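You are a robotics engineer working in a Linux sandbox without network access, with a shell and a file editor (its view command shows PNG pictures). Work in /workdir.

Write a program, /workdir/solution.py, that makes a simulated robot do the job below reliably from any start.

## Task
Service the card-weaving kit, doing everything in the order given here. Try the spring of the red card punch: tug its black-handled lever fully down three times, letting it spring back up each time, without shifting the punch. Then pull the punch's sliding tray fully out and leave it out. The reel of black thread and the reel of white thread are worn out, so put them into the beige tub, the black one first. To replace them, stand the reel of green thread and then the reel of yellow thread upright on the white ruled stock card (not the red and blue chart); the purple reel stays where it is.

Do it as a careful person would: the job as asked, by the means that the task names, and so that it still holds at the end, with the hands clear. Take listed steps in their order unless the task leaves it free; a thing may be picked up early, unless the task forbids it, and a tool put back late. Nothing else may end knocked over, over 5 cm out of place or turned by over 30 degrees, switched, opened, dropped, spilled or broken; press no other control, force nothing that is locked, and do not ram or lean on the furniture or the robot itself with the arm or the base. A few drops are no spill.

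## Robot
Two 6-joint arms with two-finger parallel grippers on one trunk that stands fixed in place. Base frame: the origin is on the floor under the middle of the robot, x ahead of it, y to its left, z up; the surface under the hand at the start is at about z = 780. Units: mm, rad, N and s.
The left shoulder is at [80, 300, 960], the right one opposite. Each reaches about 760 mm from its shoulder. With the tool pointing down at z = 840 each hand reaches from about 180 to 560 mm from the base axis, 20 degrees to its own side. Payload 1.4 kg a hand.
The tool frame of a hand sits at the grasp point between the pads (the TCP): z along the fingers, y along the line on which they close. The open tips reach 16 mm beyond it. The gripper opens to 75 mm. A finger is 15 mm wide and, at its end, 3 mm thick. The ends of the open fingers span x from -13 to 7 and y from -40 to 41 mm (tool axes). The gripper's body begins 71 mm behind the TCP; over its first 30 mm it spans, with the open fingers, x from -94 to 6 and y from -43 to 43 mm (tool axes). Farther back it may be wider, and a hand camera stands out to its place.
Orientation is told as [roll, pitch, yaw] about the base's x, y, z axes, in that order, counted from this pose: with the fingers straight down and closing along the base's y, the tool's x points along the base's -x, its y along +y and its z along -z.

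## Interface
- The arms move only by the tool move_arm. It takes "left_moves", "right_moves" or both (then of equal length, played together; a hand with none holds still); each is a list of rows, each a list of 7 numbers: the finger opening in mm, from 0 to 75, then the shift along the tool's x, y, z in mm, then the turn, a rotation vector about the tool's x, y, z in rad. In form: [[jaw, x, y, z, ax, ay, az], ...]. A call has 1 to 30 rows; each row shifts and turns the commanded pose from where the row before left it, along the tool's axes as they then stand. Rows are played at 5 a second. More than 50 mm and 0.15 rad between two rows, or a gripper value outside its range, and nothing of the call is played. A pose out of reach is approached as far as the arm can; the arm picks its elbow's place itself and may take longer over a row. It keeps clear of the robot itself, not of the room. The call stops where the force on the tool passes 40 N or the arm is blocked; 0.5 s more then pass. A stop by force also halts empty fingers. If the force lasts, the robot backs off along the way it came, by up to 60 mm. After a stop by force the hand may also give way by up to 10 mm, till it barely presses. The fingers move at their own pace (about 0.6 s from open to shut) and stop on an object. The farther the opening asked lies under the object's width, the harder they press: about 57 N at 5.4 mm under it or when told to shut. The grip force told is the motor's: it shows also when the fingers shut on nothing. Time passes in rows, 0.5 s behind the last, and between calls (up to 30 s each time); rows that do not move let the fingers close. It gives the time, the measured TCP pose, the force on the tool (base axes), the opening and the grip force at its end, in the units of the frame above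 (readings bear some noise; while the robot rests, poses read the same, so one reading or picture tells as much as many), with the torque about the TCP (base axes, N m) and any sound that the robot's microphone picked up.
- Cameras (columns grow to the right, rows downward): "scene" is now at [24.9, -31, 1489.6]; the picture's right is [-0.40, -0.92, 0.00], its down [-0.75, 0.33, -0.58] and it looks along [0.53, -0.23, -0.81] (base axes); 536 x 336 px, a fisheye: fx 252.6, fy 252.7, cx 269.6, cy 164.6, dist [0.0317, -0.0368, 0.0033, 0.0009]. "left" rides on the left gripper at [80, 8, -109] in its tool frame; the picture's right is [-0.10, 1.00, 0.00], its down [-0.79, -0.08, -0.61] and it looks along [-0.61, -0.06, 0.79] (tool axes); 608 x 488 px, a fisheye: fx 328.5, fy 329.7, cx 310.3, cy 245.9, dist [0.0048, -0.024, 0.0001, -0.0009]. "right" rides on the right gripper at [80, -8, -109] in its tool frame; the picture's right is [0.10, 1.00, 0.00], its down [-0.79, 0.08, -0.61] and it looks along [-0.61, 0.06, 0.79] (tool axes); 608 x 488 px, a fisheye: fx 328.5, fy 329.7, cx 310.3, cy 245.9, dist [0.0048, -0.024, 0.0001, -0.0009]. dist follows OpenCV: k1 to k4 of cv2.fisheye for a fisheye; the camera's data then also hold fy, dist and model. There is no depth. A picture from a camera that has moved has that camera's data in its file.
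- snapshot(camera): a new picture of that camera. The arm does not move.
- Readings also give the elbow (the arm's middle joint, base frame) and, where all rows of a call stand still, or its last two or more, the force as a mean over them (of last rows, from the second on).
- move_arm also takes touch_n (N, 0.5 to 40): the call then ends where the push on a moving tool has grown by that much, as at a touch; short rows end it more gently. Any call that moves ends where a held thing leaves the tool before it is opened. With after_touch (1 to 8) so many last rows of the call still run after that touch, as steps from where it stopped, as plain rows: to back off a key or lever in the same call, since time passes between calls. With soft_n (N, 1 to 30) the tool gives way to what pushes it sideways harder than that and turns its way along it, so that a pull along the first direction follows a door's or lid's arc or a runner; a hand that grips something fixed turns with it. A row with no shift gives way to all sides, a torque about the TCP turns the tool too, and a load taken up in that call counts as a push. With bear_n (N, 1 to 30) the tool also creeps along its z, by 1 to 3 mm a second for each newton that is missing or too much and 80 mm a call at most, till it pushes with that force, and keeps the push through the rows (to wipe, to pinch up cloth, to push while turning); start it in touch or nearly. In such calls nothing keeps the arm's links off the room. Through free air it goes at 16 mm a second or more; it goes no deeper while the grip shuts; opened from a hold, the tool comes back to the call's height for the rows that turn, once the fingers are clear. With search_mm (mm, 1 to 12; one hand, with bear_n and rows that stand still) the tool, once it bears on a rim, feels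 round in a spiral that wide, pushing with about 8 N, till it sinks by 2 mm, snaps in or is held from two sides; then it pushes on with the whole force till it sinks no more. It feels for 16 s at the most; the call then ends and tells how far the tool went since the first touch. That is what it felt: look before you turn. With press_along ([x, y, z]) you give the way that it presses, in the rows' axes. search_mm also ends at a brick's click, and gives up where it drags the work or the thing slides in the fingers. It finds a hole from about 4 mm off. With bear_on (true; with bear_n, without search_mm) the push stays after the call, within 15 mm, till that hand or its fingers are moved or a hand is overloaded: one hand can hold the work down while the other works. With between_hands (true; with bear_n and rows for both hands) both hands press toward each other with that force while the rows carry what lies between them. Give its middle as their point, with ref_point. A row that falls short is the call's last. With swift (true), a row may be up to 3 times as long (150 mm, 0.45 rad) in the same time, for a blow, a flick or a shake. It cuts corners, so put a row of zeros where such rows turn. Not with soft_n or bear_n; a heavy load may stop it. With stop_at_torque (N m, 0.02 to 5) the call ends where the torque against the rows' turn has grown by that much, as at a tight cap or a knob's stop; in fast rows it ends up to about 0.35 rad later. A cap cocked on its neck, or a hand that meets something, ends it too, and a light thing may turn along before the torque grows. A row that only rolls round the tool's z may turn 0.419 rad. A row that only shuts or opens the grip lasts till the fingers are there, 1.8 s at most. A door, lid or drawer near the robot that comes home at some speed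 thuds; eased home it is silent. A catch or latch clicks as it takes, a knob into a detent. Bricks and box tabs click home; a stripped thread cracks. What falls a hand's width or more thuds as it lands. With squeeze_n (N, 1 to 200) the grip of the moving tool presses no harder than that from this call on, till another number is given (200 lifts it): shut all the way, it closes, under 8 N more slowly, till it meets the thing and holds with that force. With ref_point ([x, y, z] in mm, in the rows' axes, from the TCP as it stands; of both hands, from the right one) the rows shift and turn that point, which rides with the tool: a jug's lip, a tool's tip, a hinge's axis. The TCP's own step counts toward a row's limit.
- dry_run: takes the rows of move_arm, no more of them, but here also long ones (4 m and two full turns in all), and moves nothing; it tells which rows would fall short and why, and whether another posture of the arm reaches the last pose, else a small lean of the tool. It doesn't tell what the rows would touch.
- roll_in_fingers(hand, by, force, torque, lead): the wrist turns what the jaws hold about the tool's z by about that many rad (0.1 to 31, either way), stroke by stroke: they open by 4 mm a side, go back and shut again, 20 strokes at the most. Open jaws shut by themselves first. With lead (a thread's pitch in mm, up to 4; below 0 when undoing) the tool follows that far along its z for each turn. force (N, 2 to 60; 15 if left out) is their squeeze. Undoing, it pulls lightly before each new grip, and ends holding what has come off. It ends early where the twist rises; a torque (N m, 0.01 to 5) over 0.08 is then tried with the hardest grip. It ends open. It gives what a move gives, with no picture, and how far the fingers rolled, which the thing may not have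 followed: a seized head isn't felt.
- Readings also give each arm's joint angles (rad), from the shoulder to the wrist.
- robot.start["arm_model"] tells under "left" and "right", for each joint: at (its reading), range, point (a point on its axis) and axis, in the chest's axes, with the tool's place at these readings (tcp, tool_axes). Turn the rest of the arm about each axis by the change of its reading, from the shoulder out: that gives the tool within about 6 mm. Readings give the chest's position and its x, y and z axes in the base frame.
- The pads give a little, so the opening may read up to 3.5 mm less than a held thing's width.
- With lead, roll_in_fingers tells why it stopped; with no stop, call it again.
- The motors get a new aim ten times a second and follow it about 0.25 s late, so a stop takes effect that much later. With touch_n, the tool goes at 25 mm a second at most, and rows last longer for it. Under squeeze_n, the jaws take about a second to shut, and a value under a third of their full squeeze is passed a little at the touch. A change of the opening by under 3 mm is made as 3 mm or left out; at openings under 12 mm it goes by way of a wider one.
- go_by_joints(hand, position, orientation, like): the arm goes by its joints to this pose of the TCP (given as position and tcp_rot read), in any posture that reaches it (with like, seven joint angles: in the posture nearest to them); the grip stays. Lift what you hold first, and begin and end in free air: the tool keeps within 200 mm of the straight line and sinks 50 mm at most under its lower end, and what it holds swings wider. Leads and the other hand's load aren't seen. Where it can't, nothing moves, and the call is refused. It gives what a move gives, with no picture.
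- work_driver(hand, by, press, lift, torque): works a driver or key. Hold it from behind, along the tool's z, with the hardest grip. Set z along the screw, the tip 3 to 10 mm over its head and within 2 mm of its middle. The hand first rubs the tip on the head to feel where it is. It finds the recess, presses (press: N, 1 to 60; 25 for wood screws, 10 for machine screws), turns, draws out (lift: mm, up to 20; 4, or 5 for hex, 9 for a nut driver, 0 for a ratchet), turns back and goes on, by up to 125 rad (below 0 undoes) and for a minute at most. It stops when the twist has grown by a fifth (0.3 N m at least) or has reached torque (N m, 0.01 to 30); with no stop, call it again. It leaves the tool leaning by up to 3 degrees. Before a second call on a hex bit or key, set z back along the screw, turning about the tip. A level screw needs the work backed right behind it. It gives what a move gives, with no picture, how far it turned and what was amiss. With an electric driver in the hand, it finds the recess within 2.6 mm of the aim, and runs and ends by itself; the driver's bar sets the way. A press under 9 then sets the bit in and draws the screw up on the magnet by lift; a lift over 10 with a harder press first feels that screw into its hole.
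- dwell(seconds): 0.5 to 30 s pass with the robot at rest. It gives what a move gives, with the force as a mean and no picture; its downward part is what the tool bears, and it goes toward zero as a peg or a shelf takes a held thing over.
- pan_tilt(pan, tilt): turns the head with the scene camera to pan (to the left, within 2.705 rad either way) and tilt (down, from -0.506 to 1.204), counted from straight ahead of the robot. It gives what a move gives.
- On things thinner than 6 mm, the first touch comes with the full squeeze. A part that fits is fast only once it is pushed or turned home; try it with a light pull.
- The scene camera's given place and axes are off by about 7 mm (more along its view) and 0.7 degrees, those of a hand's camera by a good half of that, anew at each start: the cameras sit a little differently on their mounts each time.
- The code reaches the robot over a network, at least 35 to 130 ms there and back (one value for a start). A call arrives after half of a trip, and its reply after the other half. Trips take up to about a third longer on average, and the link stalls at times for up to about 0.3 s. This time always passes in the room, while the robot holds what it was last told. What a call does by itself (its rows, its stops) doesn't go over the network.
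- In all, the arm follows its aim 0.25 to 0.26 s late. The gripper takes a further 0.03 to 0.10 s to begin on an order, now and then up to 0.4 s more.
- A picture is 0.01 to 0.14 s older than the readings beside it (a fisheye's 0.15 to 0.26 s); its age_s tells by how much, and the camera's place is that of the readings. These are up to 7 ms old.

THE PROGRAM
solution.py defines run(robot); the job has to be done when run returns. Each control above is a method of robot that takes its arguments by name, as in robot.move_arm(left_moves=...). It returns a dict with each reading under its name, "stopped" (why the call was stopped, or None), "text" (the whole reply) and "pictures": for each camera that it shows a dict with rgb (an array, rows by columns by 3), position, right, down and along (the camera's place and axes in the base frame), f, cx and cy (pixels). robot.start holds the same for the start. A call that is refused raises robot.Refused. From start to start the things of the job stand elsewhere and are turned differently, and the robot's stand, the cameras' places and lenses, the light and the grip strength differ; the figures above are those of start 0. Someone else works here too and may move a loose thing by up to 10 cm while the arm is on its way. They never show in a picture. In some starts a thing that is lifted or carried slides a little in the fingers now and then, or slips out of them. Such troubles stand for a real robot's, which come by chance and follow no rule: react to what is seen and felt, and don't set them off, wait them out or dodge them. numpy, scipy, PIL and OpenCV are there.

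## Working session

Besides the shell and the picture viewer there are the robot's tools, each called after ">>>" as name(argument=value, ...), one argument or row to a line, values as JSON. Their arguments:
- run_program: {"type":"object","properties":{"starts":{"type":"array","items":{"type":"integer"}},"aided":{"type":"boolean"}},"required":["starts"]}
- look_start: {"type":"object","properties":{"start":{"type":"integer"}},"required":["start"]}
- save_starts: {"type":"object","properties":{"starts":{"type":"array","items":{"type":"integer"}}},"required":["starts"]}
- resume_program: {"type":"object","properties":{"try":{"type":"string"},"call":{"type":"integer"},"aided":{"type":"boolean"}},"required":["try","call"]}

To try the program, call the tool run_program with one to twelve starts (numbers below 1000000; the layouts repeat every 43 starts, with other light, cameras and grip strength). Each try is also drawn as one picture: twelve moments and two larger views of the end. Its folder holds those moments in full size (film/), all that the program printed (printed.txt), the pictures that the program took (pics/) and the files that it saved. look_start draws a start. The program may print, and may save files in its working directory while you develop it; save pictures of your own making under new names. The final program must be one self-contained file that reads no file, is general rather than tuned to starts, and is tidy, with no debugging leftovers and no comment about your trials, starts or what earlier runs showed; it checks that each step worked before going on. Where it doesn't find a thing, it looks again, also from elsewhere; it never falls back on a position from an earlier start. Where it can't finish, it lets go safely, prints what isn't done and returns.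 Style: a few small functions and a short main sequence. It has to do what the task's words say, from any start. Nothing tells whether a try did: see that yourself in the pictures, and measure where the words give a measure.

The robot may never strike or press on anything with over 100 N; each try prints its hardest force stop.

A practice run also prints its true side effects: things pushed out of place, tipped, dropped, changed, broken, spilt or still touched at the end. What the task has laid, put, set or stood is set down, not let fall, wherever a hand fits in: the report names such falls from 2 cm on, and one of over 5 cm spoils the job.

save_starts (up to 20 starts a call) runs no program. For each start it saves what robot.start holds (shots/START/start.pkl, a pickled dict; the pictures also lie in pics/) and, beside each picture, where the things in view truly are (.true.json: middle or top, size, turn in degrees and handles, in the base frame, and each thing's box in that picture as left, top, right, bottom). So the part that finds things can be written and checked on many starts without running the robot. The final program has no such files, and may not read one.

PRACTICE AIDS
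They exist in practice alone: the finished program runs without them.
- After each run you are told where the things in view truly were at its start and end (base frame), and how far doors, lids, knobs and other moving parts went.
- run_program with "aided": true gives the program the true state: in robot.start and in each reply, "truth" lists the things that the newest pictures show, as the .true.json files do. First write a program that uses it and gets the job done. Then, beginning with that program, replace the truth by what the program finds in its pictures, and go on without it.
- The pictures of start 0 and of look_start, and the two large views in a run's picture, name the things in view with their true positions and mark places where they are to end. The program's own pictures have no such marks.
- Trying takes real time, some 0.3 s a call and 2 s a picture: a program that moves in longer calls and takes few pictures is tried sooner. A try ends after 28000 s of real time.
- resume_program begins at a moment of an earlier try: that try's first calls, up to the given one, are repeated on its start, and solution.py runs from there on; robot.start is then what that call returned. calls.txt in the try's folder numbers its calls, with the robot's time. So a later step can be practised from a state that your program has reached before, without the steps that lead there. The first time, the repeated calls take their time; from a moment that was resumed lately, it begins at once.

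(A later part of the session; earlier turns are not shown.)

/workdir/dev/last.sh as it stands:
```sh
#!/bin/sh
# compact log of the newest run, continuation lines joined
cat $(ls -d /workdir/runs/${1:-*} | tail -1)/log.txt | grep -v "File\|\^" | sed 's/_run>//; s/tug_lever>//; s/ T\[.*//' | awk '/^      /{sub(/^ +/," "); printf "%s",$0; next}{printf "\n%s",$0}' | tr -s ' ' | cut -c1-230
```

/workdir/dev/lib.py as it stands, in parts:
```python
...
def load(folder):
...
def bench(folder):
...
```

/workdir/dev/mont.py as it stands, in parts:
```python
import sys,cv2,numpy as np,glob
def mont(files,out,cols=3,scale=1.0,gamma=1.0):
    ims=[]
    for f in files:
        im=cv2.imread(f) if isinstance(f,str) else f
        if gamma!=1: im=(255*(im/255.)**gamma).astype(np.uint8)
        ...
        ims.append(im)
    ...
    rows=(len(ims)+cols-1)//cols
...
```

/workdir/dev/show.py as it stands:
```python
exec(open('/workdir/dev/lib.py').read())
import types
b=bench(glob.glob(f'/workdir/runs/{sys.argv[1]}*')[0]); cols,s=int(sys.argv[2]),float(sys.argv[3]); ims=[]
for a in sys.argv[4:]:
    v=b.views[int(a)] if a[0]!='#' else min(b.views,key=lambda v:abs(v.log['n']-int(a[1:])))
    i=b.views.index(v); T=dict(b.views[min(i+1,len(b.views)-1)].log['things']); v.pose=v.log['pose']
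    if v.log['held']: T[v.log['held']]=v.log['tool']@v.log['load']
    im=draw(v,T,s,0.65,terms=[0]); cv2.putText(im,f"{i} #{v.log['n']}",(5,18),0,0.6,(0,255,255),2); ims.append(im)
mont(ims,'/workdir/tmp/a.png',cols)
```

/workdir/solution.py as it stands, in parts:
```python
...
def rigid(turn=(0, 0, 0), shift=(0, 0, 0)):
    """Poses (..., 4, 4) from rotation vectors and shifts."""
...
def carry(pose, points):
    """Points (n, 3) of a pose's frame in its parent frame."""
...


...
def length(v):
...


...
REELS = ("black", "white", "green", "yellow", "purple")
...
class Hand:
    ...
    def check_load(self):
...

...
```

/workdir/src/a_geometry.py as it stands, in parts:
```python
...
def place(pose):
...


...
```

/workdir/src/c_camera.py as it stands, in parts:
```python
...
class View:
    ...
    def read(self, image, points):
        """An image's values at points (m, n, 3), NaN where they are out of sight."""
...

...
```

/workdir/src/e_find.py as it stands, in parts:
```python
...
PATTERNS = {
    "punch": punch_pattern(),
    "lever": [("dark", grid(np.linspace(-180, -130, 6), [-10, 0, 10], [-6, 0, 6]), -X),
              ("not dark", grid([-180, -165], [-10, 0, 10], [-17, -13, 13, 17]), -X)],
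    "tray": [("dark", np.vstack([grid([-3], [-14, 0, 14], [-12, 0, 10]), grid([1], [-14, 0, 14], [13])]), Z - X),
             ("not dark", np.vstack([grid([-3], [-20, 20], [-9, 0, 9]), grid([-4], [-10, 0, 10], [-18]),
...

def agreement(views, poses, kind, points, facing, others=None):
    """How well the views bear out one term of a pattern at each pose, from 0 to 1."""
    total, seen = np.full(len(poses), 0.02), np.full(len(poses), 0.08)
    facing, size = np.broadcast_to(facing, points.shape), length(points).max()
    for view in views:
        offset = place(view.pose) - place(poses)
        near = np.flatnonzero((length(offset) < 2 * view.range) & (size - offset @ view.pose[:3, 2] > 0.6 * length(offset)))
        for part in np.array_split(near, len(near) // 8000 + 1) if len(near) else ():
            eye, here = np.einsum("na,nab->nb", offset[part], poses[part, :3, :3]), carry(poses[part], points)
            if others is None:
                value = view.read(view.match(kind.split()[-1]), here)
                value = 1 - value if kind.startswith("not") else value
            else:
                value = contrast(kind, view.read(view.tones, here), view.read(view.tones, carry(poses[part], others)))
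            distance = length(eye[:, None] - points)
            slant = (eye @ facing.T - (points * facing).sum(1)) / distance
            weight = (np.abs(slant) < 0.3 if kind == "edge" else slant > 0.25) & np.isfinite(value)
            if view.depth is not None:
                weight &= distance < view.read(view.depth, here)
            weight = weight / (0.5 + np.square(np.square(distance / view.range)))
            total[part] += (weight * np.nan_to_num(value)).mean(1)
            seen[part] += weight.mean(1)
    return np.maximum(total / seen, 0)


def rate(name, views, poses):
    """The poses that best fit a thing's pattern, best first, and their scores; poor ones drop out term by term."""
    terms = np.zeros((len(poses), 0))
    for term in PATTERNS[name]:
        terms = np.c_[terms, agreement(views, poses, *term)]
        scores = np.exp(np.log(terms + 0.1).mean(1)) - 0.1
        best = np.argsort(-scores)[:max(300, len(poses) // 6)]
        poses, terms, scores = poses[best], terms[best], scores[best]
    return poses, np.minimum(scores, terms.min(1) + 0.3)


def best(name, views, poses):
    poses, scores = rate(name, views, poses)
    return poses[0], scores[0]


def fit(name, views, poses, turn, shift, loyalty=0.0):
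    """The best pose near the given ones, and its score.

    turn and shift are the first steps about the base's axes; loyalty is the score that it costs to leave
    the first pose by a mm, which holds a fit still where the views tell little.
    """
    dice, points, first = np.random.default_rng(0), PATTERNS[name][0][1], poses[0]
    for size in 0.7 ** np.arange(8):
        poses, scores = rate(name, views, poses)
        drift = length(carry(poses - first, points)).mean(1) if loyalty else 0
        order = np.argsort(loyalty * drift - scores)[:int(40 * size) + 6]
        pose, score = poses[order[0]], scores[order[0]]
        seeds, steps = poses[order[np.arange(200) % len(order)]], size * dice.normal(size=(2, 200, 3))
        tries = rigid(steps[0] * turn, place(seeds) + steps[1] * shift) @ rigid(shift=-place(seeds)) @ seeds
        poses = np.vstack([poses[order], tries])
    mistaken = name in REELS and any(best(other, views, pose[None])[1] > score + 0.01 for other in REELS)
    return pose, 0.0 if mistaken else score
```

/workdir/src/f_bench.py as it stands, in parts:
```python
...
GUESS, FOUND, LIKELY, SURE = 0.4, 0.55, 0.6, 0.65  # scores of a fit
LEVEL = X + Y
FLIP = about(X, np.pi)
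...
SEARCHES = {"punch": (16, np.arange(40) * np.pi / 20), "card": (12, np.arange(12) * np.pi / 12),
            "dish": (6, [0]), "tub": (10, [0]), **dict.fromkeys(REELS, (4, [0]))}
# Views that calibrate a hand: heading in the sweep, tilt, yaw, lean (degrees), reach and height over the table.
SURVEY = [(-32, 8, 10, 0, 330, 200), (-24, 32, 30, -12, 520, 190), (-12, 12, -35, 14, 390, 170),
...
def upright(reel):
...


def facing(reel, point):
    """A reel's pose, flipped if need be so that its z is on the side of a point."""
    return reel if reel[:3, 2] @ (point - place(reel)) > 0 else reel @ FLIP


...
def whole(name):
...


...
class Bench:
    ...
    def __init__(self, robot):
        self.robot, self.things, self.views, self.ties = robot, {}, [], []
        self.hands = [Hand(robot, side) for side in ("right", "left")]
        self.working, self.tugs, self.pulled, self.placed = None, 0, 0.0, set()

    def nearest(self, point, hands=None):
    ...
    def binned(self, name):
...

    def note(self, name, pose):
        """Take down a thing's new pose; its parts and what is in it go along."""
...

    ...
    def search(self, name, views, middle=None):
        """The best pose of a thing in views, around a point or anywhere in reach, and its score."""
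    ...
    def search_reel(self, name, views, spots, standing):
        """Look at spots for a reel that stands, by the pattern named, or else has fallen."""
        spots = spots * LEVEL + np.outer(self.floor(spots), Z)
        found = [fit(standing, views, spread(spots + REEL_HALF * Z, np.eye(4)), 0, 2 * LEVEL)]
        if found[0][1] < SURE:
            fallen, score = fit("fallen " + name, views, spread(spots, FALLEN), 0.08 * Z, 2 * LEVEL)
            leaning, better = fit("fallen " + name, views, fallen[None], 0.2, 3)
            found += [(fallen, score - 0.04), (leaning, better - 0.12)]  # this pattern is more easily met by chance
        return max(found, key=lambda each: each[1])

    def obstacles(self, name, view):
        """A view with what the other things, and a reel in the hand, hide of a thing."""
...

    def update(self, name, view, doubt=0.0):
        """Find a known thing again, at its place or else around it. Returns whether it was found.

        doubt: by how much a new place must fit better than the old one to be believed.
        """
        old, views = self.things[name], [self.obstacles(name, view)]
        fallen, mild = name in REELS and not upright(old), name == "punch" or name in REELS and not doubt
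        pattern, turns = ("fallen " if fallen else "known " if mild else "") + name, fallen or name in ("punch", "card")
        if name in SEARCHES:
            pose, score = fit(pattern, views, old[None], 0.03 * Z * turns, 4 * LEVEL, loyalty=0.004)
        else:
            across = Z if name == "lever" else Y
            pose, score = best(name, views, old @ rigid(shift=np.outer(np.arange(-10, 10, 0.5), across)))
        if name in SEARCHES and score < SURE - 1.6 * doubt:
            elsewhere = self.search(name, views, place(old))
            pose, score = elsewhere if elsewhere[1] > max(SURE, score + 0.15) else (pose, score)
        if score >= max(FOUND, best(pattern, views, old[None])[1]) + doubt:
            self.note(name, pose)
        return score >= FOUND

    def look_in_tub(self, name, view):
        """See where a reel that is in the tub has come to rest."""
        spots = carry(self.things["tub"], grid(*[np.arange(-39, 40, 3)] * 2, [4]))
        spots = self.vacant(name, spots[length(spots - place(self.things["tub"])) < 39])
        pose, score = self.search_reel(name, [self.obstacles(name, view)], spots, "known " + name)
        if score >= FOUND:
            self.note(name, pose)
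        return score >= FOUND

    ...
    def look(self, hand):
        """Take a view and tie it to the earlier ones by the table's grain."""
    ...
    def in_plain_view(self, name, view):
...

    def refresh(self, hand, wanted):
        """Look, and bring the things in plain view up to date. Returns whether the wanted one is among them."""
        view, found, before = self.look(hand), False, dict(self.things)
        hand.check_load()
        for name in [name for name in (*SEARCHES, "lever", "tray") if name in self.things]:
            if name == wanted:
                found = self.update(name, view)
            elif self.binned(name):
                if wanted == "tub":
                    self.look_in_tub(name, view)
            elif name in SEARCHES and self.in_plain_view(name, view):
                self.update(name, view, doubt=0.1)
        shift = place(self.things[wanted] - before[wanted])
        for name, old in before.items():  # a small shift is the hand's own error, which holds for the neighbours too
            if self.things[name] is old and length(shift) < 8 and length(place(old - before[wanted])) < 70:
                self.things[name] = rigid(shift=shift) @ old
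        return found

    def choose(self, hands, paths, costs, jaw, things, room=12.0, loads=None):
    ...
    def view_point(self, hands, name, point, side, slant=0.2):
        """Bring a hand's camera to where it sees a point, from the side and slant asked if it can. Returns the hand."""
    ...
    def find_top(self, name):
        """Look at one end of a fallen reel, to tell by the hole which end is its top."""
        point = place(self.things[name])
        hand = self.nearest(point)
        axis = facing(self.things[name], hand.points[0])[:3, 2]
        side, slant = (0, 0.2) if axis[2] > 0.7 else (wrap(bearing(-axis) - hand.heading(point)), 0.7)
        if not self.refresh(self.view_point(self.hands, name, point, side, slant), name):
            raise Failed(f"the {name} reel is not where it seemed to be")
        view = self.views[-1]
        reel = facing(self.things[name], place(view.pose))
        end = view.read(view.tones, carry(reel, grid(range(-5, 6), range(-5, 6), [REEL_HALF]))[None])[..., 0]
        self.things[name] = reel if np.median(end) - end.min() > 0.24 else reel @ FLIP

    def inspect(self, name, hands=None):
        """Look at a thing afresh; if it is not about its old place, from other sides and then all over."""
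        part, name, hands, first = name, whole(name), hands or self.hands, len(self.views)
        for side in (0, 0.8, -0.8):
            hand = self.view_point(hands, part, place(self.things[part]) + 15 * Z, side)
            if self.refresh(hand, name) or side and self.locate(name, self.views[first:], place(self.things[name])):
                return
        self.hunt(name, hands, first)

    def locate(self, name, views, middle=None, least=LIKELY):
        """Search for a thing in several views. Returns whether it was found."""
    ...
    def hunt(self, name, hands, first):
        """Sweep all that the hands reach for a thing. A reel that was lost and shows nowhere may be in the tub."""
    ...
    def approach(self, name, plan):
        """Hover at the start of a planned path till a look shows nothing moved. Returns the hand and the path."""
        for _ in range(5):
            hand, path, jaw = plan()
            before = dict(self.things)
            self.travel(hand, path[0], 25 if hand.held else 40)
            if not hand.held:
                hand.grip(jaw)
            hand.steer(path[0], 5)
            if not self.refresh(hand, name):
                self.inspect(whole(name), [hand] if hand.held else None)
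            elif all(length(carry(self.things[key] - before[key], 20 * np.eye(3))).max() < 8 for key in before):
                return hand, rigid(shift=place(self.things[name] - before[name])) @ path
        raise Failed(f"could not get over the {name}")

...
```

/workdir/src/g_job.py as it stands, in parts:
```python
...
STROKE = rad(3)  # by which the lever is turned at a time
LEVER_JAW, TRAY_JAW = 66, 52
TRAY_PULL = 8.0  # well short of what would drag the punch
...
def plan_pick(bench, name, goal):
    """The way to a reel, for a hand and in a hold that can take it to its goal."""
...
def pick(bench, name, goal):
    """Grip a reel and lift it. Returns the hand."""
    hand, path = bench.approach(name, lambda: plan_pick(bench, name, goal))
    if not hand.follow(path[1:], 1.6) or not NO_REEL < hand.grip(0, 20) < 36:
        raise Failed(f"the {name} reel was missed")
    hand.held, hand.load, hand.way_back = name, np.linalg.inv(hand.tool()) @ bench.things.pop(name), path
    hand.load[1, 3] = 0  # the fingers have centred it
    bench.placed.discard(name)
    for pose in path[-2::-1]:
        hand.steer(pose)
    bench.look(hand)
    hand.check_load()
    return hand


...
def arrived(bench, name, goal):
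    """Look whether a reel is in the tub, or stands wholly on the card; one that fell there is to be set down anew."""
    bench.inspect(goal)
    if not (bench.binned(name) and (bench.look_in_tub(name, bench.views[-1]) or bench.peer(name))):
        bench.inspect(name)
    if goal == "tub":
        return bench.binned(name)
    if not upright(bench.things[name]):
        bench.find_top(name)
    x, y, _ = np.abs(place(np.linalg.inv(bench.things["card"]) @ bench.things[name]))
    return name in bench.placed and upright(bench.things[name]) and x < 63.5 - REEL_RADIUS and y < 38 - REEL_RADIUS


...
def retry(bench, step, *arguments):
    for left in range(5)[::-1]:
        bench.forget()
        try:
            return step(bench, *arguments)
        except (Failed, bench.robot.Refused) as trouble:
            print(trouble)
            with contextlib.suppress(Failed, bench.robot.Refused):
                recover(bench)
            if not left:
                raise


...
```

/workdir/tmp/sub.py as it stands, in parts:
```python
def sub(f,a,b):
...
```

View /workdir/tmp/a.png

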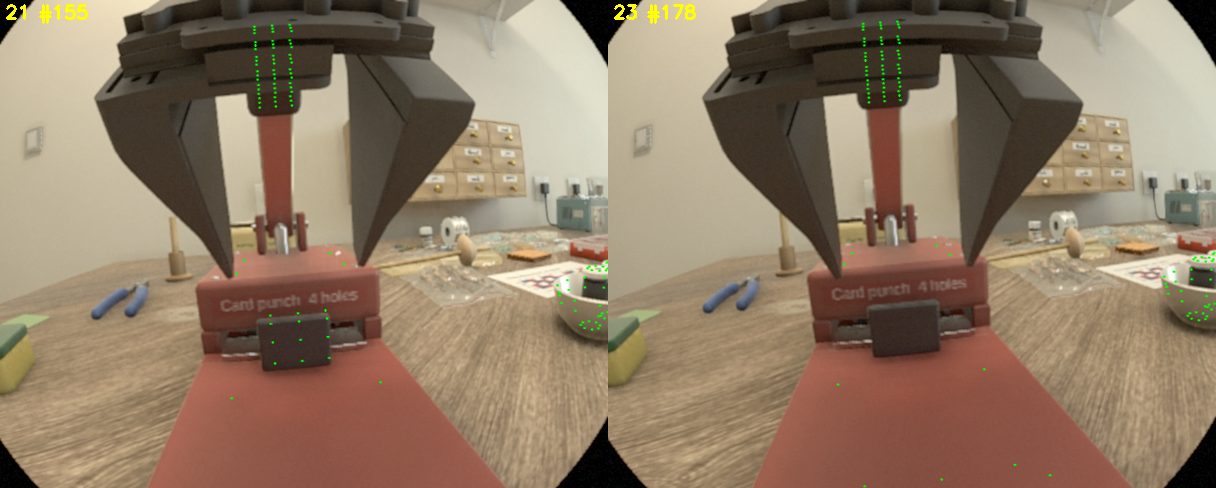

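```bash
cd /workdir && python3 dev/show.py 056_start71 2 1.0 25 26 27 34;  dev/last.sh '056_start71' | grep "fit dish\|fit tub\|fit known punch\|fit card\|fit green\|fit yellow" | tail -32| cut -c1-120; python3 - <<'E'
exec(open('/workdir/dev/lib.py').read())
d=pickle.load(open('/workdir/runs/056_start71/bench.pkl','rb'))
for k,p in d['things'].items(): print(k,place(p),p[2,2])
E
```

```text
 fit yellow v1 n1 [ 508.2 -115.3 801.5] yaw0 up1.00 s0.67 moved [-1.2 0.1 0. ] 0.0s
 fit card v1 n1 [451.4 20.9 780. ] yaw103 up1.00 s0.85 moved [-0.4 1.4 0. ] 0.0s
 fit tub v1 n1 [ 603.4 -241.8 780. ] yaw0 up1.00 s0.79 moved [ 1. -0.8 0. ] 0.1s
 fit yellow v1 n1 [ 509.1 -114.8 801.5] yaw0 up1.00 s0.79 moved [-0.2 0.7 0. ] 0.0s
 fit known punch v1 n1 [551.4 138.8 780. ] yaw-84 up1.00 s0.49 moved [10.8 -7.1 0. ] 0.0s
 fit card v1 n1 [452.1 18.6 780. ] yaw102 up1.00 s0.86 moved [ 0.3 -0.9 0. ] 0.0s
 fit yellow v1 n1 [ 509.8 -116. 801.5] yaw0 up1.00 s0.73 moved [ 0.5 -0.5 0. ] 0.0s
 fit known punch v1 n1 [551.5 139.1 780. ] yaw-84 up1.00 s0.49 moved [10.9 -6.7 0. ] 0.0s
 fit known punch v1 n8720 [401. 182.8 780. ] yaw94 up1.00 s0.64 moved [-139.6 37. 0. ] 0.1s
 fit card v1 n1 [452.2 19. 780. ] yaw103 up1.00 s0.86 moved [ 0.4 -0.5 0. ] 0.0s
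 fit yellow v1 n1 [ 509.3 -115.4 801.5] yaw0 up1.00 s0.72 moved [0. 0. 0.] 0.0s
 fit tub v1 n1 [ 606.3 -242.2 780. ] yaw0 up1.00 s0.81 moved [ 2.9 -0.4 0. ] 0.1s
 fit yellow v1 n1 [ 509.8 -113.3 801.5] yaw0 up1.00 s0.79 moved [0.5 2.1 0. ] 0.0s
 fit known punch v1 n1 [545.9 145.6 780. ] yaw-81 up1.00 s0.38 moved [ 5.3 -0.2 0. ] 0.0s
 fit known punch v1 n8720 [420.2 187.3 780. ] yaw99 up1.00 s0.60 moved [-120.4 41.5 0. ] 0.1s
 fit card v1 n1 [452.2 18.9 780. ] yaw103 up1.00 s0.86 moved [ 0.4 -0.6 0. ] 0.0s
 fit yellow v1 n1 [ 509.6 -116.2 801.5] yaw0 up1.00 s0.66 moved [-0.2 -2.9 0. ] 0.0s
 fit card v1 n1 [451.4 19.9 780. ] yaw103 up1.00 s0.86 moved [-0.4 0.5 0. ] 0.0s
 fit tub v1 n1 [ 603. -241.7 780. ] yaw0 up1.00 s0.77 moved [-3.3 0.4 0. ] 0.1s
 fit yellow v1 n1 [ 508.7 -115.1 801.5] yaw0 up1.00 s0.79 moved [-1.1 -1.8 0. ] 0.0s
 fit known punch v1 n1 [546.3 145. 780. ] yaw-80 up1.00 s0.38 moved [ 5.7 -0.8 0. ] 0.0s
 fit known punch v1 n8720 [435.6 230.8 780. ] yaw-120 up1.00 s0.63 moved [-105. 85. 0.] 0.1s
 fit card v1 n1 [451.8 18.9 780. ] yaw103 up1.00 s0.86 moved [ 0. -0.6 0. ] 0.0s
 fit yellow v1 n1 [ 508.8 -115.8 801.5] yaw0 up1.00 s0.67 moved [ 0.1 -0.7 0. ] 0.0s
 fit card v1 n1 [451.2 20.1 780. ] yaw103 up1.00 s0.86 moved [-0.5 0.6 0. ] 0.0s
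 fit tub v1 n1 [ 604.5 -241.7 780. ] yaw0 up1.00 s0.77 moved [1.5 0.1 0. ] 0.1s
 fit yellow v1 n1 [ 510. -114.6 801.5] yaw0 up1.00 s0.79 moved [1.3 0.5 0. ] 0.0s
 fit known punch v1 n1 [546.4 145.1 780. ] yaw-80 up1.00 s0.38 moved [ 5.8 -0.8 0. ] 0.0s
 fit known punch v1 n8720 [467.6 193.3 780. ] yaw93 up1.00 s0.61 moved [-73. 47.5 0. ] 0.1s
 fit card v1 n1 [451.9 18.9 780. ] yaw102 up1.00 s0.86 moved [ 0.1 -0.6 0. ] 0.0s
 fit yellow v1 n1 [ 508.7 -115.3 801.5] yaw0 up1.00 s0.67 moved [-0. -0.2 0. ] 0.0s
 fit card v1 n1 [450.9 19.5 780. ] yaw103 up1.00 s0.86 moved [-0.9 0. 0. ] 0.0s
punch [540.58 145.83 780.  ] 1.0
lever [554.53  28.82 863.  ] 0.7615383075367368
tray [521.46 289.57 813.  ] 1.0
card [451.78  19.47 780.  ] 0.9999999999999996
dish [590.89  26.03 780.  ] 1.0
tub [ 604.48 -241.67  780.  ] 1.0
black [589.42  45.59 805.5 ] 1.0
white [588.76  13.78 805.5 ] 1.0
green [385.74 300.19 801.5 ] 1.0
yellow [ 508.73 -115.1   801.5 ] 1.0
purple [ 478.2  -270.62  801.5 ] 1.0
```

View /workdir/tmp/a.png

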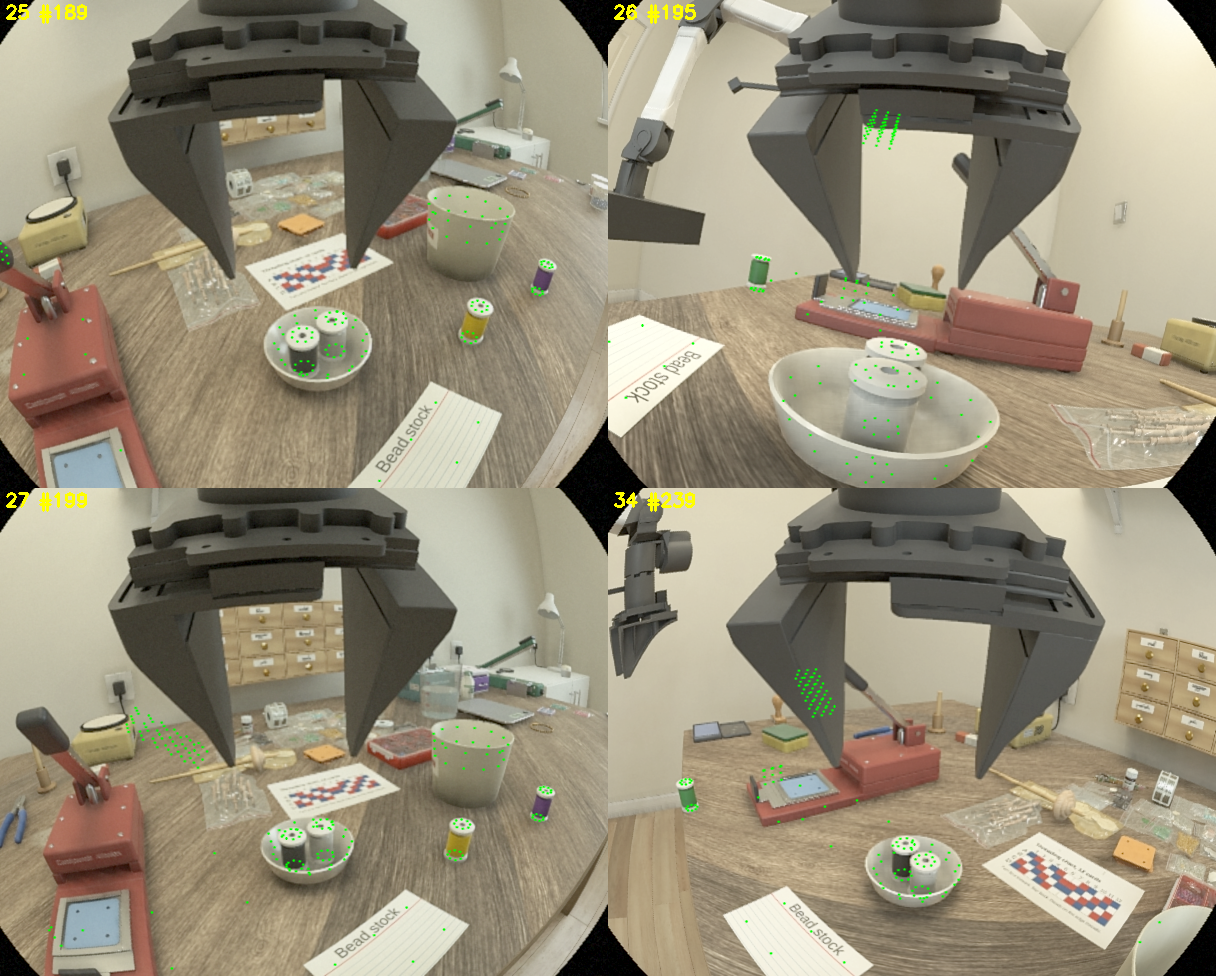

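```bash
cd /workdir && dev/last.sh '056_start72' | awk '/DROP green/{p=1} /DROP yellow/{p=0} p' | grep -v "fit known punch\|fit tub\|fit dish\|fit yellow\|fit purple\|withdraw\| view " | sed 's/>_drop//; s/move_reel>//' | cut -c1-140 | head -120
```

```text
== DROP green
#315 557s put>approach>travel r n4 [421.5 -98.5 868.7] y-5 t15 l0 F[5.8 3.1 0. ] w26.3 g17.5 in hand [0.4 2.6 1.5] tilt 0/0 foot 836
#316 560s put>approach>travel>_drop r n15 [421.7 -97.3 881.6] y-17 t19 l-40 F[-3.9 -5.5 -0.8] w26.3 g17.5 in hand [-0.9 -2.3 2.6] tilt 40/40
#317 563s put>approach>travel r n3 [ 423.6 -100.1 882.3] y-18 t19 l-40 F[ 0. -0.5 -0.2] w44.0 g0.1 in hand [26.8 3.5 97.8] tilt 90/40 foot 7
#318 566s put>approach>travel r n4 [422.1 -99.3 882.4] y-18 t19 l-40 F[-2.1 -2.6 -0.7] w0.7 g0.0 in hand [25.7 3. 99. ] tilt 90/40 foot 775
#320 570s recover>let_go>grip r n5 [422.5 -98.9 882.8] y-18 t19 l-40 F[-2.3 -3.1 -0.4] w45.5 g0.2
#326 581s arrived>inspect>view_point>travel r n8 [ 398.8 -168.5 941.7] y-2 t9 l0 F[4.6 2.6 1.8] w45.5 g0.0
#328 picture 45 right arrived>inspect>refresh>look>view
 fit card v1 n1 [ 435.4 -154.1 780. ] yaw-5 up1.00 s0.91 moved [-0.7 -0.1 0. ] 0.0s
 fit green v1 n1 [ 429.7 -101.8 801.5] yaw0 up1.00 s0.13 moved [0.5 2.5 0. ] 0.1s
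 fit green v1 n4225 [ 447.5 -180.2 801.5] yaw0 up1.00 s0.00 moved [ 18.3 -75.9 0. ] 0.0s
 fit fallen green v1 n54925 [ 441.5 -167.8 794. ] yaw-8 up0.00 s0.74 moved [ 12.3 -63.6 -7.5] 0.2s
 fit fallen green v1 n1 [ 437.7 -168.2 799.2] yaw-175 up-0.14 s0.77 moved [ 8.6 -63.9 -2.3] 0.0s
#329 584s arrived>inspect>view_point>travel r n3 [ 401.5 -181.9 952.6] y0 t9 l0 F[ 2. 1.8 -0.9] w45.5 g0.0
#331 picture 46 right arrived>inspect>refresh>look>view
 fit card v1 n1 [ 435. -153.2 780. ] yaw-5 up1.00 s0.90 moved [-0.4 1. 0. ] 0.0s
 fit fallen green v1 n1 [ 441.7 -167.7 794. ] yaw-7 up0.00 s0.73 moved [0.2 0.1 0. ] 0.1s
#332 589s arrived>find_top>view_point>travel r n9 [ 333.1 -147.1 902.4] y-39 t39 l-0 F[2.8 2.7 0.6] w45.5 g0.0
#334 picture 47 right arrived>find_top>refresh>look>view
 fit card v1 n1 [ 435.7 -154.6 780. ] yaw-6 up1.00 s0.89 moved [ 0. -0.6 0. ] 0.0s
 fit fallen green v1 n1 [ 438.1 -170.5 794. ] yaw-14 up0.00 s0.64 moved [-3.6 -2.8 0. ] 0.1s
 fit green v1 n4154 [ 362.9 -167.2 801.5] yaw0 up1.00 s0.00 moved [-78.8 0.5 7.5] 0.1s
 fit fallen green v1 n54002 [ 451.1 -166.9 794. ] yaw107 up0.00 s0.79 moved [9.4 0.8 0. ] 0.2s
 fit fallen green v1 n1 [ 447.4 -165.9 796.4] yaw28 up0.04 s0.82 moved [5.7 1.8 2.4] 0.0s
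 plan_pick ['green', 'card'] right [ 408.8 -163. 853.1] y-31 t45 l0 .. [ 413.6 -165. 801.1] y-31 t45 l0 .. [ 413.6 -165. 801.1] y-31 t45 l0 
#335 594s pick>approach>travel r n6 [ 409.5 -162.5 854.4] y-32 t45 l1 F[-2.1 0.2 2.4] w45.5 g0.0
#336 595s pick>approach>grip r n5 [ 408.9 -160.8 854.4] y-32 t45 l1 F[-1.6 -0.9 0.9] w45.5 g0.1
#337 597s pick>approach>steer r n5 [ 410.2 -162.6 854.7] y-31 t45 l0 F[0.3 0.4 0.6] w45.5 g0.0
#339 picture 48 right pick>approach>refresh>look>view
 fit fallen green v1 n1 [ 434.7 -171. 794. ] yaw-11 up-0.00 s0.67 moved [-3.3 -0.5 0. ] 0.1s
 fit fallen purple v1 n52663 [ 485.1 -424. 801.5] yaw-13 up-1.00 s0.68 moved [ 5.3 -7. 0. ] 0.2s
 fit fallen purple v1 n1 [ 480.8 -418.3 804.4] yaw-8 up-0.98 s0.74 moved [ 1. -1.4 2.9] 0.0s
#340 601s pick>follow>steer r n6 [ 408.2 -164.4 836.9] y-31 t45 l0 F[-0.3 1.4 1.8] w45.5 g0.1
#341 603s pick>follow>steer r n6 [ 407.3 -164.7 816.5] y-31 t45 l-0 F[-1.5 0.3 1.5] w45.5 g0.2
#342 604s pick>follow>steer r n6 [ 409.8 -165.1 802.5] y-31 t45 l-0 F[0.3 0.9 1.8] w45.5 g0.1
#343 606s pick>follow>steer r n5 [ 409.3 -166.5 800. ] y-31 t45 l0 F[0.3 1.4 1.6] w45.5 g0.1
#344 608s pick>follow>steer r n5 [ 409.9 -165.7 800.5] y-31 t45 l0 F[-3.2 -1.7 0.5] w45.5 g0.2
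#345 611s pick>grip r n5 [ 409.2 -166.9 799.2] y-31 t45 l-0 F[-1.1 -1.4 1.9] w0.0 g15.8
#347 615s recover>grip r n5 [ 409.2 -166.9 799.2] y-31 t45 l-0 F[ 0.3 -0.4 1.2] w15.9 g0.0
#353 627s arrived>inspect>view_point>travel r n9 [ 375.6 -178.5 999.2] y-2 t10 l0 F[-4.2 -0.9 -3.8] w15.9 g0.1
#355 picture 49 right arrived>inspect>refresh>look>view
 fit card v1 n1 [ 436.3 -155. 780. ] yaw-3 up1.00 s0.85 moved [7.6 2.3 0. ] 0.0s
 fit fallen green v1 n1 [ 443.6 -174.6 794. ] yaw-11 up-0.00 s0.66 moved [ 8.8 -3.6 0. ] 0.1s
#356 630s arrived>inspect>view_point>travel r n4 [ 404.3 -189.1 962.9] y2 t10 l0 F[-1.8 0.3 0.9] w15.9 g0.1
#358 picture 50 right arrived>inspect>refresh>look>view
 fit card v1 n1 [ 435.4 -155. 780. ] yaw-5 up1.00 s0.89 moved [-0.9 -0. 0. ] 0.0s
 fit fallen green v1 n1 [ 443.7 -175.2 794. ] yaw-8 up-0.00 s0.71 moved [ 0.2 -0.5 0. ] 0.1s
#359 635s arrived>find_top>view_point>travel r n9 [ 336.5 -154.3 903.6] y-38 t39 l0 F[5. 1. 1.7] w15.9 g0.0
#361 picture 51 right arrived>find_top>refresh>look>view
 fit card v1 n1 [ 437. -155. 780.] yaw-5 up1.00 s0.90 moved [0.5 0.5 0. ] 0.0s
 fit fallen green v1 n1 [ 441.1 -178.1 794. ] yaw-11 up-0.00 s0.65 moved [-2.7 -3. 0. ] 0.1s
 plan_pick ['green', 'card'] right [ 411.6 -171.5 853.1] y-30 t45 l0 .. [ 416.4 -173.5 801.1] y-30 t45 l0 .. [ 416.4 -173.5 801.1] y-30 t45 
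#362 639s pick>approach>travel r n6 [ 411.9 -172.4 855.4] y-31 t45 l1 F[-5.8 -3.2 0.2] w15.9 g0.1
#363 642s pick>approach>grip r n5 [ 410. -170.9 854.2] y-31 t45 l1 F[-0.5 -0.8 0.2] w45.9 g0.0
#364 644s pick>approach>steer r n5 [ 411.7 -171.3 851.4] y-30 t45 l0 F[-2.2 -1.5 0.2] w45.9 g0.0
#366 picture 52 right pick>approach>refresh>look>view
 fit fallen green v1 n1 [ 439.7 -179.2 794. ] yaw-14 up-0.00 s0.65 moved [-1.3 -1. 0. ] 0.1s
 fit fallen purple v1 n52663 [ 485.6 -426.1 801.5] yaw-8 up-1.00 s0.68 moved [ 5.8 -9.1 0. ] 0.2s
 fit fallen purple v1 n1 [ 482.1 -421.2 803.4] yaw-7 up-0.99 s0.74 moved [ 2.3 -4.3 1.9] 0.0s
#367 648s pick>follow>steer r n6 [ 414.3 -171. 838.2] y-30 t45 l0 F[-1. 0.8 2. ] w45.9 g0.2
#368 650s pick>follow>steer r n6 [ 413.2 -174.3 819.5] y-30 t45 l0 F[-0.6 0.4 2.8] w45.9 g0.0
#369 651s pick>follow>steer r n6 [ 415.9 -174. 801.7] y-30 t45 l0 F[-0.4 1.2 1.8] w45.9 g0.1
#370 655s pick>grip r n5 [ 413.7 -174.7 799.1] y-29 t45 l-0 F[-1.8 -0.9 0.9] w0.0 g23.2 MOVED pasteboard stock card [ 3. -4. 0.]
#372 659s recover>grip r n5 [ 414. -175.4 799.1] y-29 t45 l-0 F[-0.5 0.5 1.2] w15.9 g0.0
#378 670s arrived>inspect>view_point>travel r n9 [ 380.5 -179.1 998.7] y-1 t10 l0 F[-3.8 -0.9 -2.8] w15.9 g0.0
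#380 picture 53 right arrived>inspect>refresh>look>view
 fit card v1 n1 [ 437.7 -157.7 780. ] yaw-4 up1.00 s0.80 moved [5.3 1.8 0. ] 0.0s
 fit fallen green v1 n1 [ 463.7 -181.1 794. ] yaw-13 up-0.00 s0.63 moved [23.9 -1.9 0. ] 0.1s
#381 674s arrived>inspect>view_point>travel r n4 [ 406. -190. 963.] y2 t10 l0 F[-4.6 -0.6 0.1] w15.9 g0.1
#383 picture 54 right arrived>inspect>refresh>look>view
 fit card v1 n1 [ 437.7 -157.7 780. ] yaw-4 up1.00 s0.86 moved [0. 0. 0.] 0.0s
 fit fallen green v1 n1 [ 463.2 -179.7 794. ] yaw-13 up-0.00 s0.68 moved [18.3 -2.4 0. ] 0.1s
#384 679s arrived>find_top>view_point>travel r n9 [ 355.5 -158.6 901.3] y-36 t39 l-0 F[3.3 2.2 2.4] w15.9 g0.1
#386 picture 55 right arrived>find_top>refresh>look>view
 fit card v1 n1 [ 437.9 -158.2 780. ] yaw-4 up1.00 s0.89 moved [ 0.2 -0.5 0. ] 0.0s
 fit fallen green v1 n1 [ 463.2 -178.8 794. ] yaw-19 up-0.00 s0.63 moved [-0. 0.9 0. ] 0.1s
 fit green v1 n4190 [ 577.1 -253.1 801.5] yaw0 up1.00 s0.35 moved [113.8 -73.4 7.5] 0.1s
 fit fallen green v1 n54470 [ 468.7 -175.8 794. ] yaw131 up0.00 s0.77 moved [5.5 3.9 0. ] 0.2s
 fit fallen green v1 n1 [ 472.6 -175.1 793.5] yaw-150 up0.05 s0.81 moved [ 9.4 4.7 -0.5] 0.0s
 plan_pick ['green', 'card'] right [ 434.7 -168.7 853.1] y-39 t45 l0 .. [ 439.5 -170.5 801.1] y-39 t45 l0 .. [ 439.5 -170.5 801.1] y-39 t45 
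#387 684s pick>approach>travel r n6 [ 432.2 -167.3 852.9] y-40 t44 l0 F[-3.9 -2.9 0.6] w15.9 g0.1
#388 686s pick>approach>grip r n5 [ 432. -165.7 852.6] y-40 t44 l-0 F[-2.7 -1.2 0.9] w45.9 g0.1
#389 687s pick>approach>steer r n5 [ 437.8 -168.6 854.9] y-40 t45 l1 F[-0.6 1. 1.3] w45.9 g0.0
#391 picture 56 right pick>approach>refresh>look>view
 fit card v1 n1 [ 437.8 -158.1 780. ] yaw-5 up1.00 s0.90 moved [ 0.1 -1.4 0. ] 0.0s
 fit fallen green v1 n1 [ 463.6 -179.8 794. ] yaw-22 up-0.00 s0.72 moved [ 0.3 -1. 0. ] 0.1s
 fit fallen purple v1 n52663 [ 483.3 -424.3 801.5] yaw11 up-1.00 s0.63 moved [ 3.5 -7.4 0. ] 0.2s
 fit fallen purple v1 n1 [ 480.2 -418.8 807.2] yaw19 up-0.94 s0.72 moved [ 0.4 -1.8 5.7] 0.0s
#392 691s pick>follow>steer r n6 [ 437.5 -170. 839.1] y-39 t45 l1 F[0.7 0.7 1.8] w45.9 g0.1
#393 693s pick>follow>steer r n6 [ 438.7 -171.1 819.2] y-38 t45 l-0 F[-0.3 0.3 2.6] w45.9 g0.0
#394 695s pick>follow>steer r n6 [ 441. -170.8 800.5] y-39 t45 l-0 F[-0.9 1.3 2.1] w45.9 g0.0 MOVED pasteboard stock card [ 0. -3. 0.]
#395 699s pick>grip r n5 [ 439.1 -172. 798.7] y-39 t45 l-0 F[-1.6 -0.1 0.8] w0.0 g23.2 MOVED pasteboard stock card [ 6. -7. 0.]
#397 702s recover>grip r n5 [ 438.8 -172.2 797.9] y-39 t45 l-0 F[-1.3 0.8 1.7] w15.9 g0.1
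#403 714s arrived>inspect>view_point>travel r n10 [ 399.1 -172. 945.9] y-1 t10 l0 F[-7.3 -1.8 -2.8] w15.9 g0.1
#405 picture 57 right arrived>inspect>refresh>look>view
 fit card v1 n1 [ 444.2 -167.6 780. ] yaw-8 up1.00 s0.86 moved [ 6.1 -9.9 0. ] 0.0s
 fit fallen green v1 n1 [ 469.6 -183.8 794. ] yaw-17 up-0.00 s0.55 moved [ 6. -4. 0.] 0.1s
#406 718s arrived>inspect>view_point>travel r n3 [ 423.6 -193. 958.6] y3 t10 l0 F[-9. -1.3 -3.3] w15.9 g0.1
#408 picture 58 right arrived>inspect>refresh>look>view
 fit card v1 n1 [ 443.3 -168.3 780. ] yaw-8 up1.00 s0.87 moved [-0.9 -0.7 0. ] 0.0s
 fit fallen green v1 n1 [ 469.2 -183.9 794. ] yaw-14 up-0.00 s0.54 moved [ 5.6 -4.1 0. ] 0.1s
 fit green v1 n4129 [ 396.3 -197.5 801.5] yaw0 up1.00 s0.48 moved [-67.3 -17.8 7.5] 0.1s
 fit fallen green v1 n53677 [ 483.8 -190.2 794. ] yaw125 up0.00 s0.73 moved [ 20.3 -10.4 0. ] 0.2s
 fit fallen green v1 n1 [ 482.3 -189.7 793.2] yaw70 up0.12 s0.77 moved [18.8 -9.9 -0.8] 0.0s
#409 723s arrived>find_top>view_point>travel>park>travel r n9 [ 288.5 -405.6 988.4] y-0 t4 l0 F[ 5.4 -2.8 2. ] w15.9 g0.0
#410 727s arrived>find_top>view_point>travel l n18 [ 410.1 -102.9 910.4] y-0 t40 l-0 F[0.9 1.5 0.4] w51.8 g0.1
#412 picture 59 left arrived>find_top>refresh>look>view
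 fit card v1 n1 [ 444.1 -168.7 780. ] yaw-7 up1.00 s0.92 moved [-0.1 -1.1 0. ] 0.0s
 fit fallen green v1 n1 [ 483.8 -190.6 794. ] yaw122 up0.00 s0.72 moved [-0. -0.4 0. ] 0.1s
 plan_pick ['green', 'card'] right [ 480.7 -190.1 854.7] y-75 t-30 l0 .. [ 495.8 -210.2 802.7] y-72 t-30 l0 .. [ 495.8 -210.2 802.7] y-72 t-
#413 734s pick>approach>travel>park>travel l n18 [285.6 406.6 994.8] y-0 t5 l-0 F[5.4 0.9 2.7] w51.8 g0.0
#414 737s pick>approach>travel r n12 [ 482.5 -190.4 859.9] y-75 t-30 l0 F[-12.6 0.9 0.1] w15.9 g0.1
#415 740s pick>approach>grip r n5 [ 484. -193.2 860.4] y-75 t-30 l1 F[ 1.2 0.2 -0.5] w45.9 g0.0
#416 741s pick>approach>steer r n5 [ 480.6 -189.4 852. ] y-75 t-30 l-0 F[ 1.8 -0.7 1.5] w45.9 g0.1
#418 picture 60 right pick>approach>refresh>look>view
 fit card v1 n1 [ 441.7 -168.2 780. ] yaw-7 up1.00 s0.92 moved [-2.4 -0.2 0. ] 0.0s
 fit fallen green v1 n1 [ 482.9 -191. 794. ] yaw125 up-0.00 s0.83 moved [-0.9 -0.4 0. ] 0.1s
#419 745s pick>follow>steer r n6 [ 483.1 -193.7 837.6] y-74 t-30 l-0 F[ 1.2 -0.6 1.8] w45.9 g0.0
#420 747s pick>follow>steer r n5 [ 485.1 -197.1 837.1] y-73 t-30 l-0 F[-6. 0.8 0.6] w45.9 g0.1
#421 749s pick>follow>steer r n6 [ 488.5 -203. 821.1] y-73 t-30 l-0 F[-5.6 1.4 -0.4] w45.9 g0.0
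```

```bash
cd /workdir && cat > tmp/e.py <<'E'
exec(open('tmp/sub.py').read())
# --- unseen terms
sub('e_find.py','''def agreement(views, poses, kind, points, facing, others=None):
    """How well the views bear out one term of a pattern at each pose, from 0 to 1."""
    total, seen = np.full(len(poses), 0.02), np.full(len(poses), 0.08)
''','''def agreement(views, poses, unseen, kind, points, facing, others=None):
    """How well the views bear out one term of a pattern at each pose, from 0 to 1; unseen where it is hidden."""
    total, seen = np.full(len(poses), 0.08 * unseen), np.full(len(poses), 0.08)
''')
sub('e_find.py','def rate(name, views, poses):','def rate(name, views, poses, unseen):')
sub('e_find.py','agreement(views, poses, *term)','agreement(views, poses, unseen, *term)')
sub('e_find.py','''def best(name, views, poses):
    poses, scores = rate(name, views, poses)
''','''def best(name, views, poses, unseen=0.25):
    poses, scores = rate(name, views, poses, unseen)
''')
sub('e_find.py','''def fit(name, views, poses, turn, shift, loyalty=0.0):
    """The best pose near the given ones, and its score.

    turn and shift are the first steps about the base's axes; loyalty is the score that it costs to leave
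    the first pose by a mm, which holds a fit still where the views tell little.
    """
    dice, points, first = np.random.default_rng(0), PATTERNS[name][0][1], poses[0]
    for size in 0.7 ** np.arange(8):
        poses, scores = rate(name, views, poses)
''','''def fit(name, views, poses, turn, shift, known=False):
    """The best pose near the given ones, and its score; turn and shift are the first steps about the base's axes.

    A known pose is held to where the views tell little, and what is hidden of it counts less against it.
    """
    dice, points, first = np.random.default_rng(0), PATTERNS[name][0][1], poses[0]
    loyalty, unseen = (0.004, 0.5) if known else (0, 0.25)
    for size in 0.7 ** np.arange(8):
        poses, scores = rate(name, views, poses, unseen)
''')
sub('e_find.py','best(other, views, pose[None])[1] > score','best(other, views, pose[None], unseen)[1] > score')
# --- bench
sub('f_bench.py','''        self.working, self.tugs, self.pulled, self.placed = None, 0, 0.0, set()
''','''        self.working, self.tugs, self.pulled = None, 0, 0.0
        self.upset, self.placed = set(), set()  # reels that may have fallen over, and those that were set down
''')
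sub('f_bench.py','if found[0][1] < SURE:','if found[0][1] < SURE and name in self.upset:')
s=open('src/f_bench.py').read()
a=s.index('    def update(self'); b=s.index('    def look_in_tub')
s=s[:a]+'''    def refit(self, name, views, pattern):
        turns = name in ("punch", "card") or name in REELS and not upright(self.things[name])
        return fit(pattern, views, self.things[name][None], 0.03 * Z * turns, 4 * LEVEL, known=True)

    def update(self, name, view):
        """Find a known thing again, at its place or else around it. Returns whether it was found."""
        old, views = self.things[name], [self.obstacles(name, view)]
        fallen = name in REELS and not upright(old)
        if name in SEARCHES:
            pose, score = self.refit(name, views, ("fallen " if fallen else "known " * (name in MILD)) + name)
            if fallen or score < SURE:
                other, better = self.search(name, views, place(old))
                if better > max(SURE, score + (0.04 if fallen else 0.15)):
                    pose, score = facing(other, place(other) + old[:3, 2]) if fallen and not upright(other) else other, better
        else:
            across = Z if name == "lever" else Y
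            pose, score = best(name, views, old @ rigid(shift=np.outer(np.arange(-10, 10, 0.5), across)))
        if score >= FOUND:
            self.note(name, pose)
        return score >= FOUND

    def seems_moved(self, name, view):
        """Check on a thing in passing. Small shifts are taken down; a large one is to be confirmed by a proper look."""
        old, views = self.things[name], [self.obstacles(name, view)]
        pattern = ("known " if name == "punch" else "fallen " * (name in REELS and not upright(old))) + name
        pose, score = self.refit(name, views, pattern)
        if score >= max(FOUND, best(pattern, views, old[None], 0.5)[1]) + 0.1:
            self.note(name, pose)
        return score < 0.49 and self.search(name, views, place(old))[1] > LIKELY

'''+s[b:]
a=s.index('    def refresh(self'); b=s.index('        shift = place(self.things[wanted]')
s=s[:a]+'''    def refresh(self, hand, wanted):
        """Look, and bring the wanted thing and those in plain view up to date. Returns those that are amiss."""
        view, amiss, before = self.look(hand), [], dict(self.things)
        hand.check_load()
        for name in [name for name in (*SEARCHES, "lever", "tray") if name in self.things]:
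            if name == wanted:
                amiss += [name] * (not self.update(name, view))
            elif self.binned(name):
                if wanted == "tub":
                    self.look_in_tub(name, view)
            elif name in SEARCHES and self.in_plain_view(name, view) and self.seems_moved(name, view):
                amiss.append(name)
'''+s[b:]
open('src/f_bench.py','w').write(s)
sub('f_bench.py','''                self.things[name] = rigid(shift=shift) @ old
        return found
''','''                self.things[name] = rigid(shift=shift) @ old
        return amiss
''')
sub('f_bench.py','''        if not self.refresh(self.view_point(self.hands, name, point, side, slant), name):''','''        if name in self.refresh(self.view_point(self.hands, name, point, side, slant), name):''')
sub('f_bench.py','''            if self.refresh(hand, name) or side and self.locate(name, self.views[first:], place(self.things[name])):
                return
        self.hunt(name, hands, first)
''','''            if name not in self.refresh(hand, name):
                return
            if side and self.locate(name, self.views[first:], place(self.things[name])):
                return
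            if side:
                self.upset.add(name)
        self.hunt(name, hands, first)
''')
sub('f_bench.py','''        for _ in range(5):
            hand, path, jaw = plan()
''','''        checked = set()
        for _ in range(6):
            hand, path, jaw = plan()
''')
sub('f_bench.py','''            if not self.refresh(hand, name):
                self.inspect(whole(name), [hand] if hand.held else None)
            elif all(length(carry(self.things[key] - before[key], 20 * np.eye(3))).max() < 8 for key in before):
''','''            amiss = {whole(key) for key in self.refresh(hand, name) if key == name or key not in checked}
            for key in sorted(amiss):
                self.inspect(key, [hand] if hand.held else None)
            checked |= amiss
            if not amiss and all(length(carry(self.things[key] - before[key], 20 * np.eye(3))).max() < 8 for key in before):
''')
sub('f_bench.py','''# Views that calibrate a hand''','''MILD = ("punch", *REELS)
# Views that calibrate a hand''')
sub('g_job.py','LEVER_JAW, TRAY_JAW = 66, 52','LEVER_JAW, TRAY_JAW = 66, 62')
sub('g_job.py','''    hand, path = bench.approach(name, lambda: plan_pick(bench, name, goal))
''','''    hand, path = bench.approach(name, lambda: plan_pick(bench, name, goal))
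    bench.upset.add(name)
''')
E
python3 tmp/e.py && dev/build.sh clean && grep -n "doubt\|loyalty\|refresh(" solution.py
```

```text
672:    loyalty, unseen = (0.004, 0.5) if known else (0, 0.25)
675:        drift = length(carry(poses - first, points)).mean(1) if loyalty else 0
676:        order = np.argsort(loyalty * drift - scores)[:int(40 * size) + 6]
875:    def refresh(self, hand, wanted):
992:        if name in self.refresh(self.view_point(self.hands, name, point, side, slant), name):
1004:            if name not in self.refresh(hand, name):
1070:            amiss = {whole(key) for key in self.refresh(hand, name) if key == name or key not in checked}
```

```bash
cd /workdir && cat > tmp/e.py <<'E'
exec(open('tmp/sub.py').read())
s=open('src/f_bench.py').read()
a=s.index('    def refit(self'); b=s.index('    def look_in_tub')
s=s[:a]+'''    def fallen(self, name):
        return name in REELS and not upright(self.things[name])

    def refit(self, name, views):
        """The best pose of a known thing about its place, its score, and the score of the old pose."""
        old, fallen = self.things[name][None], self.fallen(name)
        pattern = ("fallen " if fallen else "known " if name in ("punch", *REELS) else "") + name
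        turn = 0.03 * Z * (fallen or name in ("punch", "card"))
        return (*fit(pattern, views, old, turn, 4 * LEVEL, known=True), best(pattern, views, old, 0.5)[1])

    def update(self, name, view):
        """Find a known thing again, at its place or else around it. Returns whether it was found."""
        old, views = self.things[name], [self.obstacles(name, view)]
        if name in SEARCHES:
            pose, score, _ = self.refit(name, views)
            if self.fallen(name) or score < SURE:
                other, better = self.search(name, views, place(old))
                if better > max(SURE, score + (0.04 if self.fallen(name) else 0.15)):
                    pose, score = other if upright(other) else facing(other, old[:3, 2]), better
        else:
            across = Z if name == "lever" else Y
            pose, score = best(name, views, old @ rigid(shift=np.outer(np.arange(-10, 10, 0.5), across)))
        if score >= FOUND:
            self.note(name, pose)
        return score >= FOUND

    def seems_moved(self, name, view):
        """Check on a thing in passing. A small shift is taken down; a large one wants a proper look."""
        views = [self.obstacles(name, view)]
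        pose, score, old_score = self.refit(name, views)
        if score >= max(FOUND, old_score) + 0.1:
            self.note(name, pose)
        return score < 0.49 and self.search(name, views, place(self.things[name]))[1] > LIKELY

'''+s[b:]
open('src/f_bench.py','w').write(s)
sub('f_bench.py','MILD = ("punch", *REELS)\n','')
sub('f_bench.py','''def facing(reel, point):
    """A reel's pose, flipped if need be so that its z is on the side of a point."""
    return reel if reel[:3, 2] @ (point - place(reel)) > 0 else reel @ FLIP
''','''def facing(reel, direction):
    """A reel's pose, flipped if its z is against a direction."""
    return reel if reel[:3, 2] @ direction > 0 else reel @ FLIP
''')
sub('f_bench.py','facing(self.things[name], hand.points[0])','facing(self.things[name], hand.points[0] - point)')
sub('f_bench.py','facing(self.things[name], place(view.pose))','facing(self.things[name], place(view.pose) - point)')
sub('f_bench.py','''    def inspect(self, name, hands=None):
        """Look at a thing afresh; if it is not about its old place, from other sides and then all over."""
        part, name, hands, first = name, whole(name), hands or self.hands, len(self.views)
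''','''    def inspect(self, name):
        """Look at a thing afresh; if it is not about its old place, from other sides and then all over."""
        part, name, first = name, whole(name), len(self.views)
        hands = [hand for hand in self.hands if hand.held] or self.hands
''')
sub('f_bench.py','self.inspect(key, [hand] if hand.held else None)','self.inspect(key)')
sub('g_job.py','''    if not upright(bench.things[name]):
        bench.find_top(name)
''','''    if bench.fallen(name):
        bench.find_top(name)
''')
sub('g_job.py','''        try:
            return step(bench, *arguments)
''','''        try:
            if left == 1:  # something may not be where it is taken to be
                for name in ("punch", "dish", "tub", "card"):
                    bench.inspect(name)
            return step(bench, *arguments)
''')
sub('g_job.py','for left in range(5)[::-1]:','for left in range(6)[::-1]:')
sub('g_job.py','if left == 1:','if left == 2:')
E
python3 tmp/e.py && dev/build.sh tmp/drop.py
```

```text
(no output)
```

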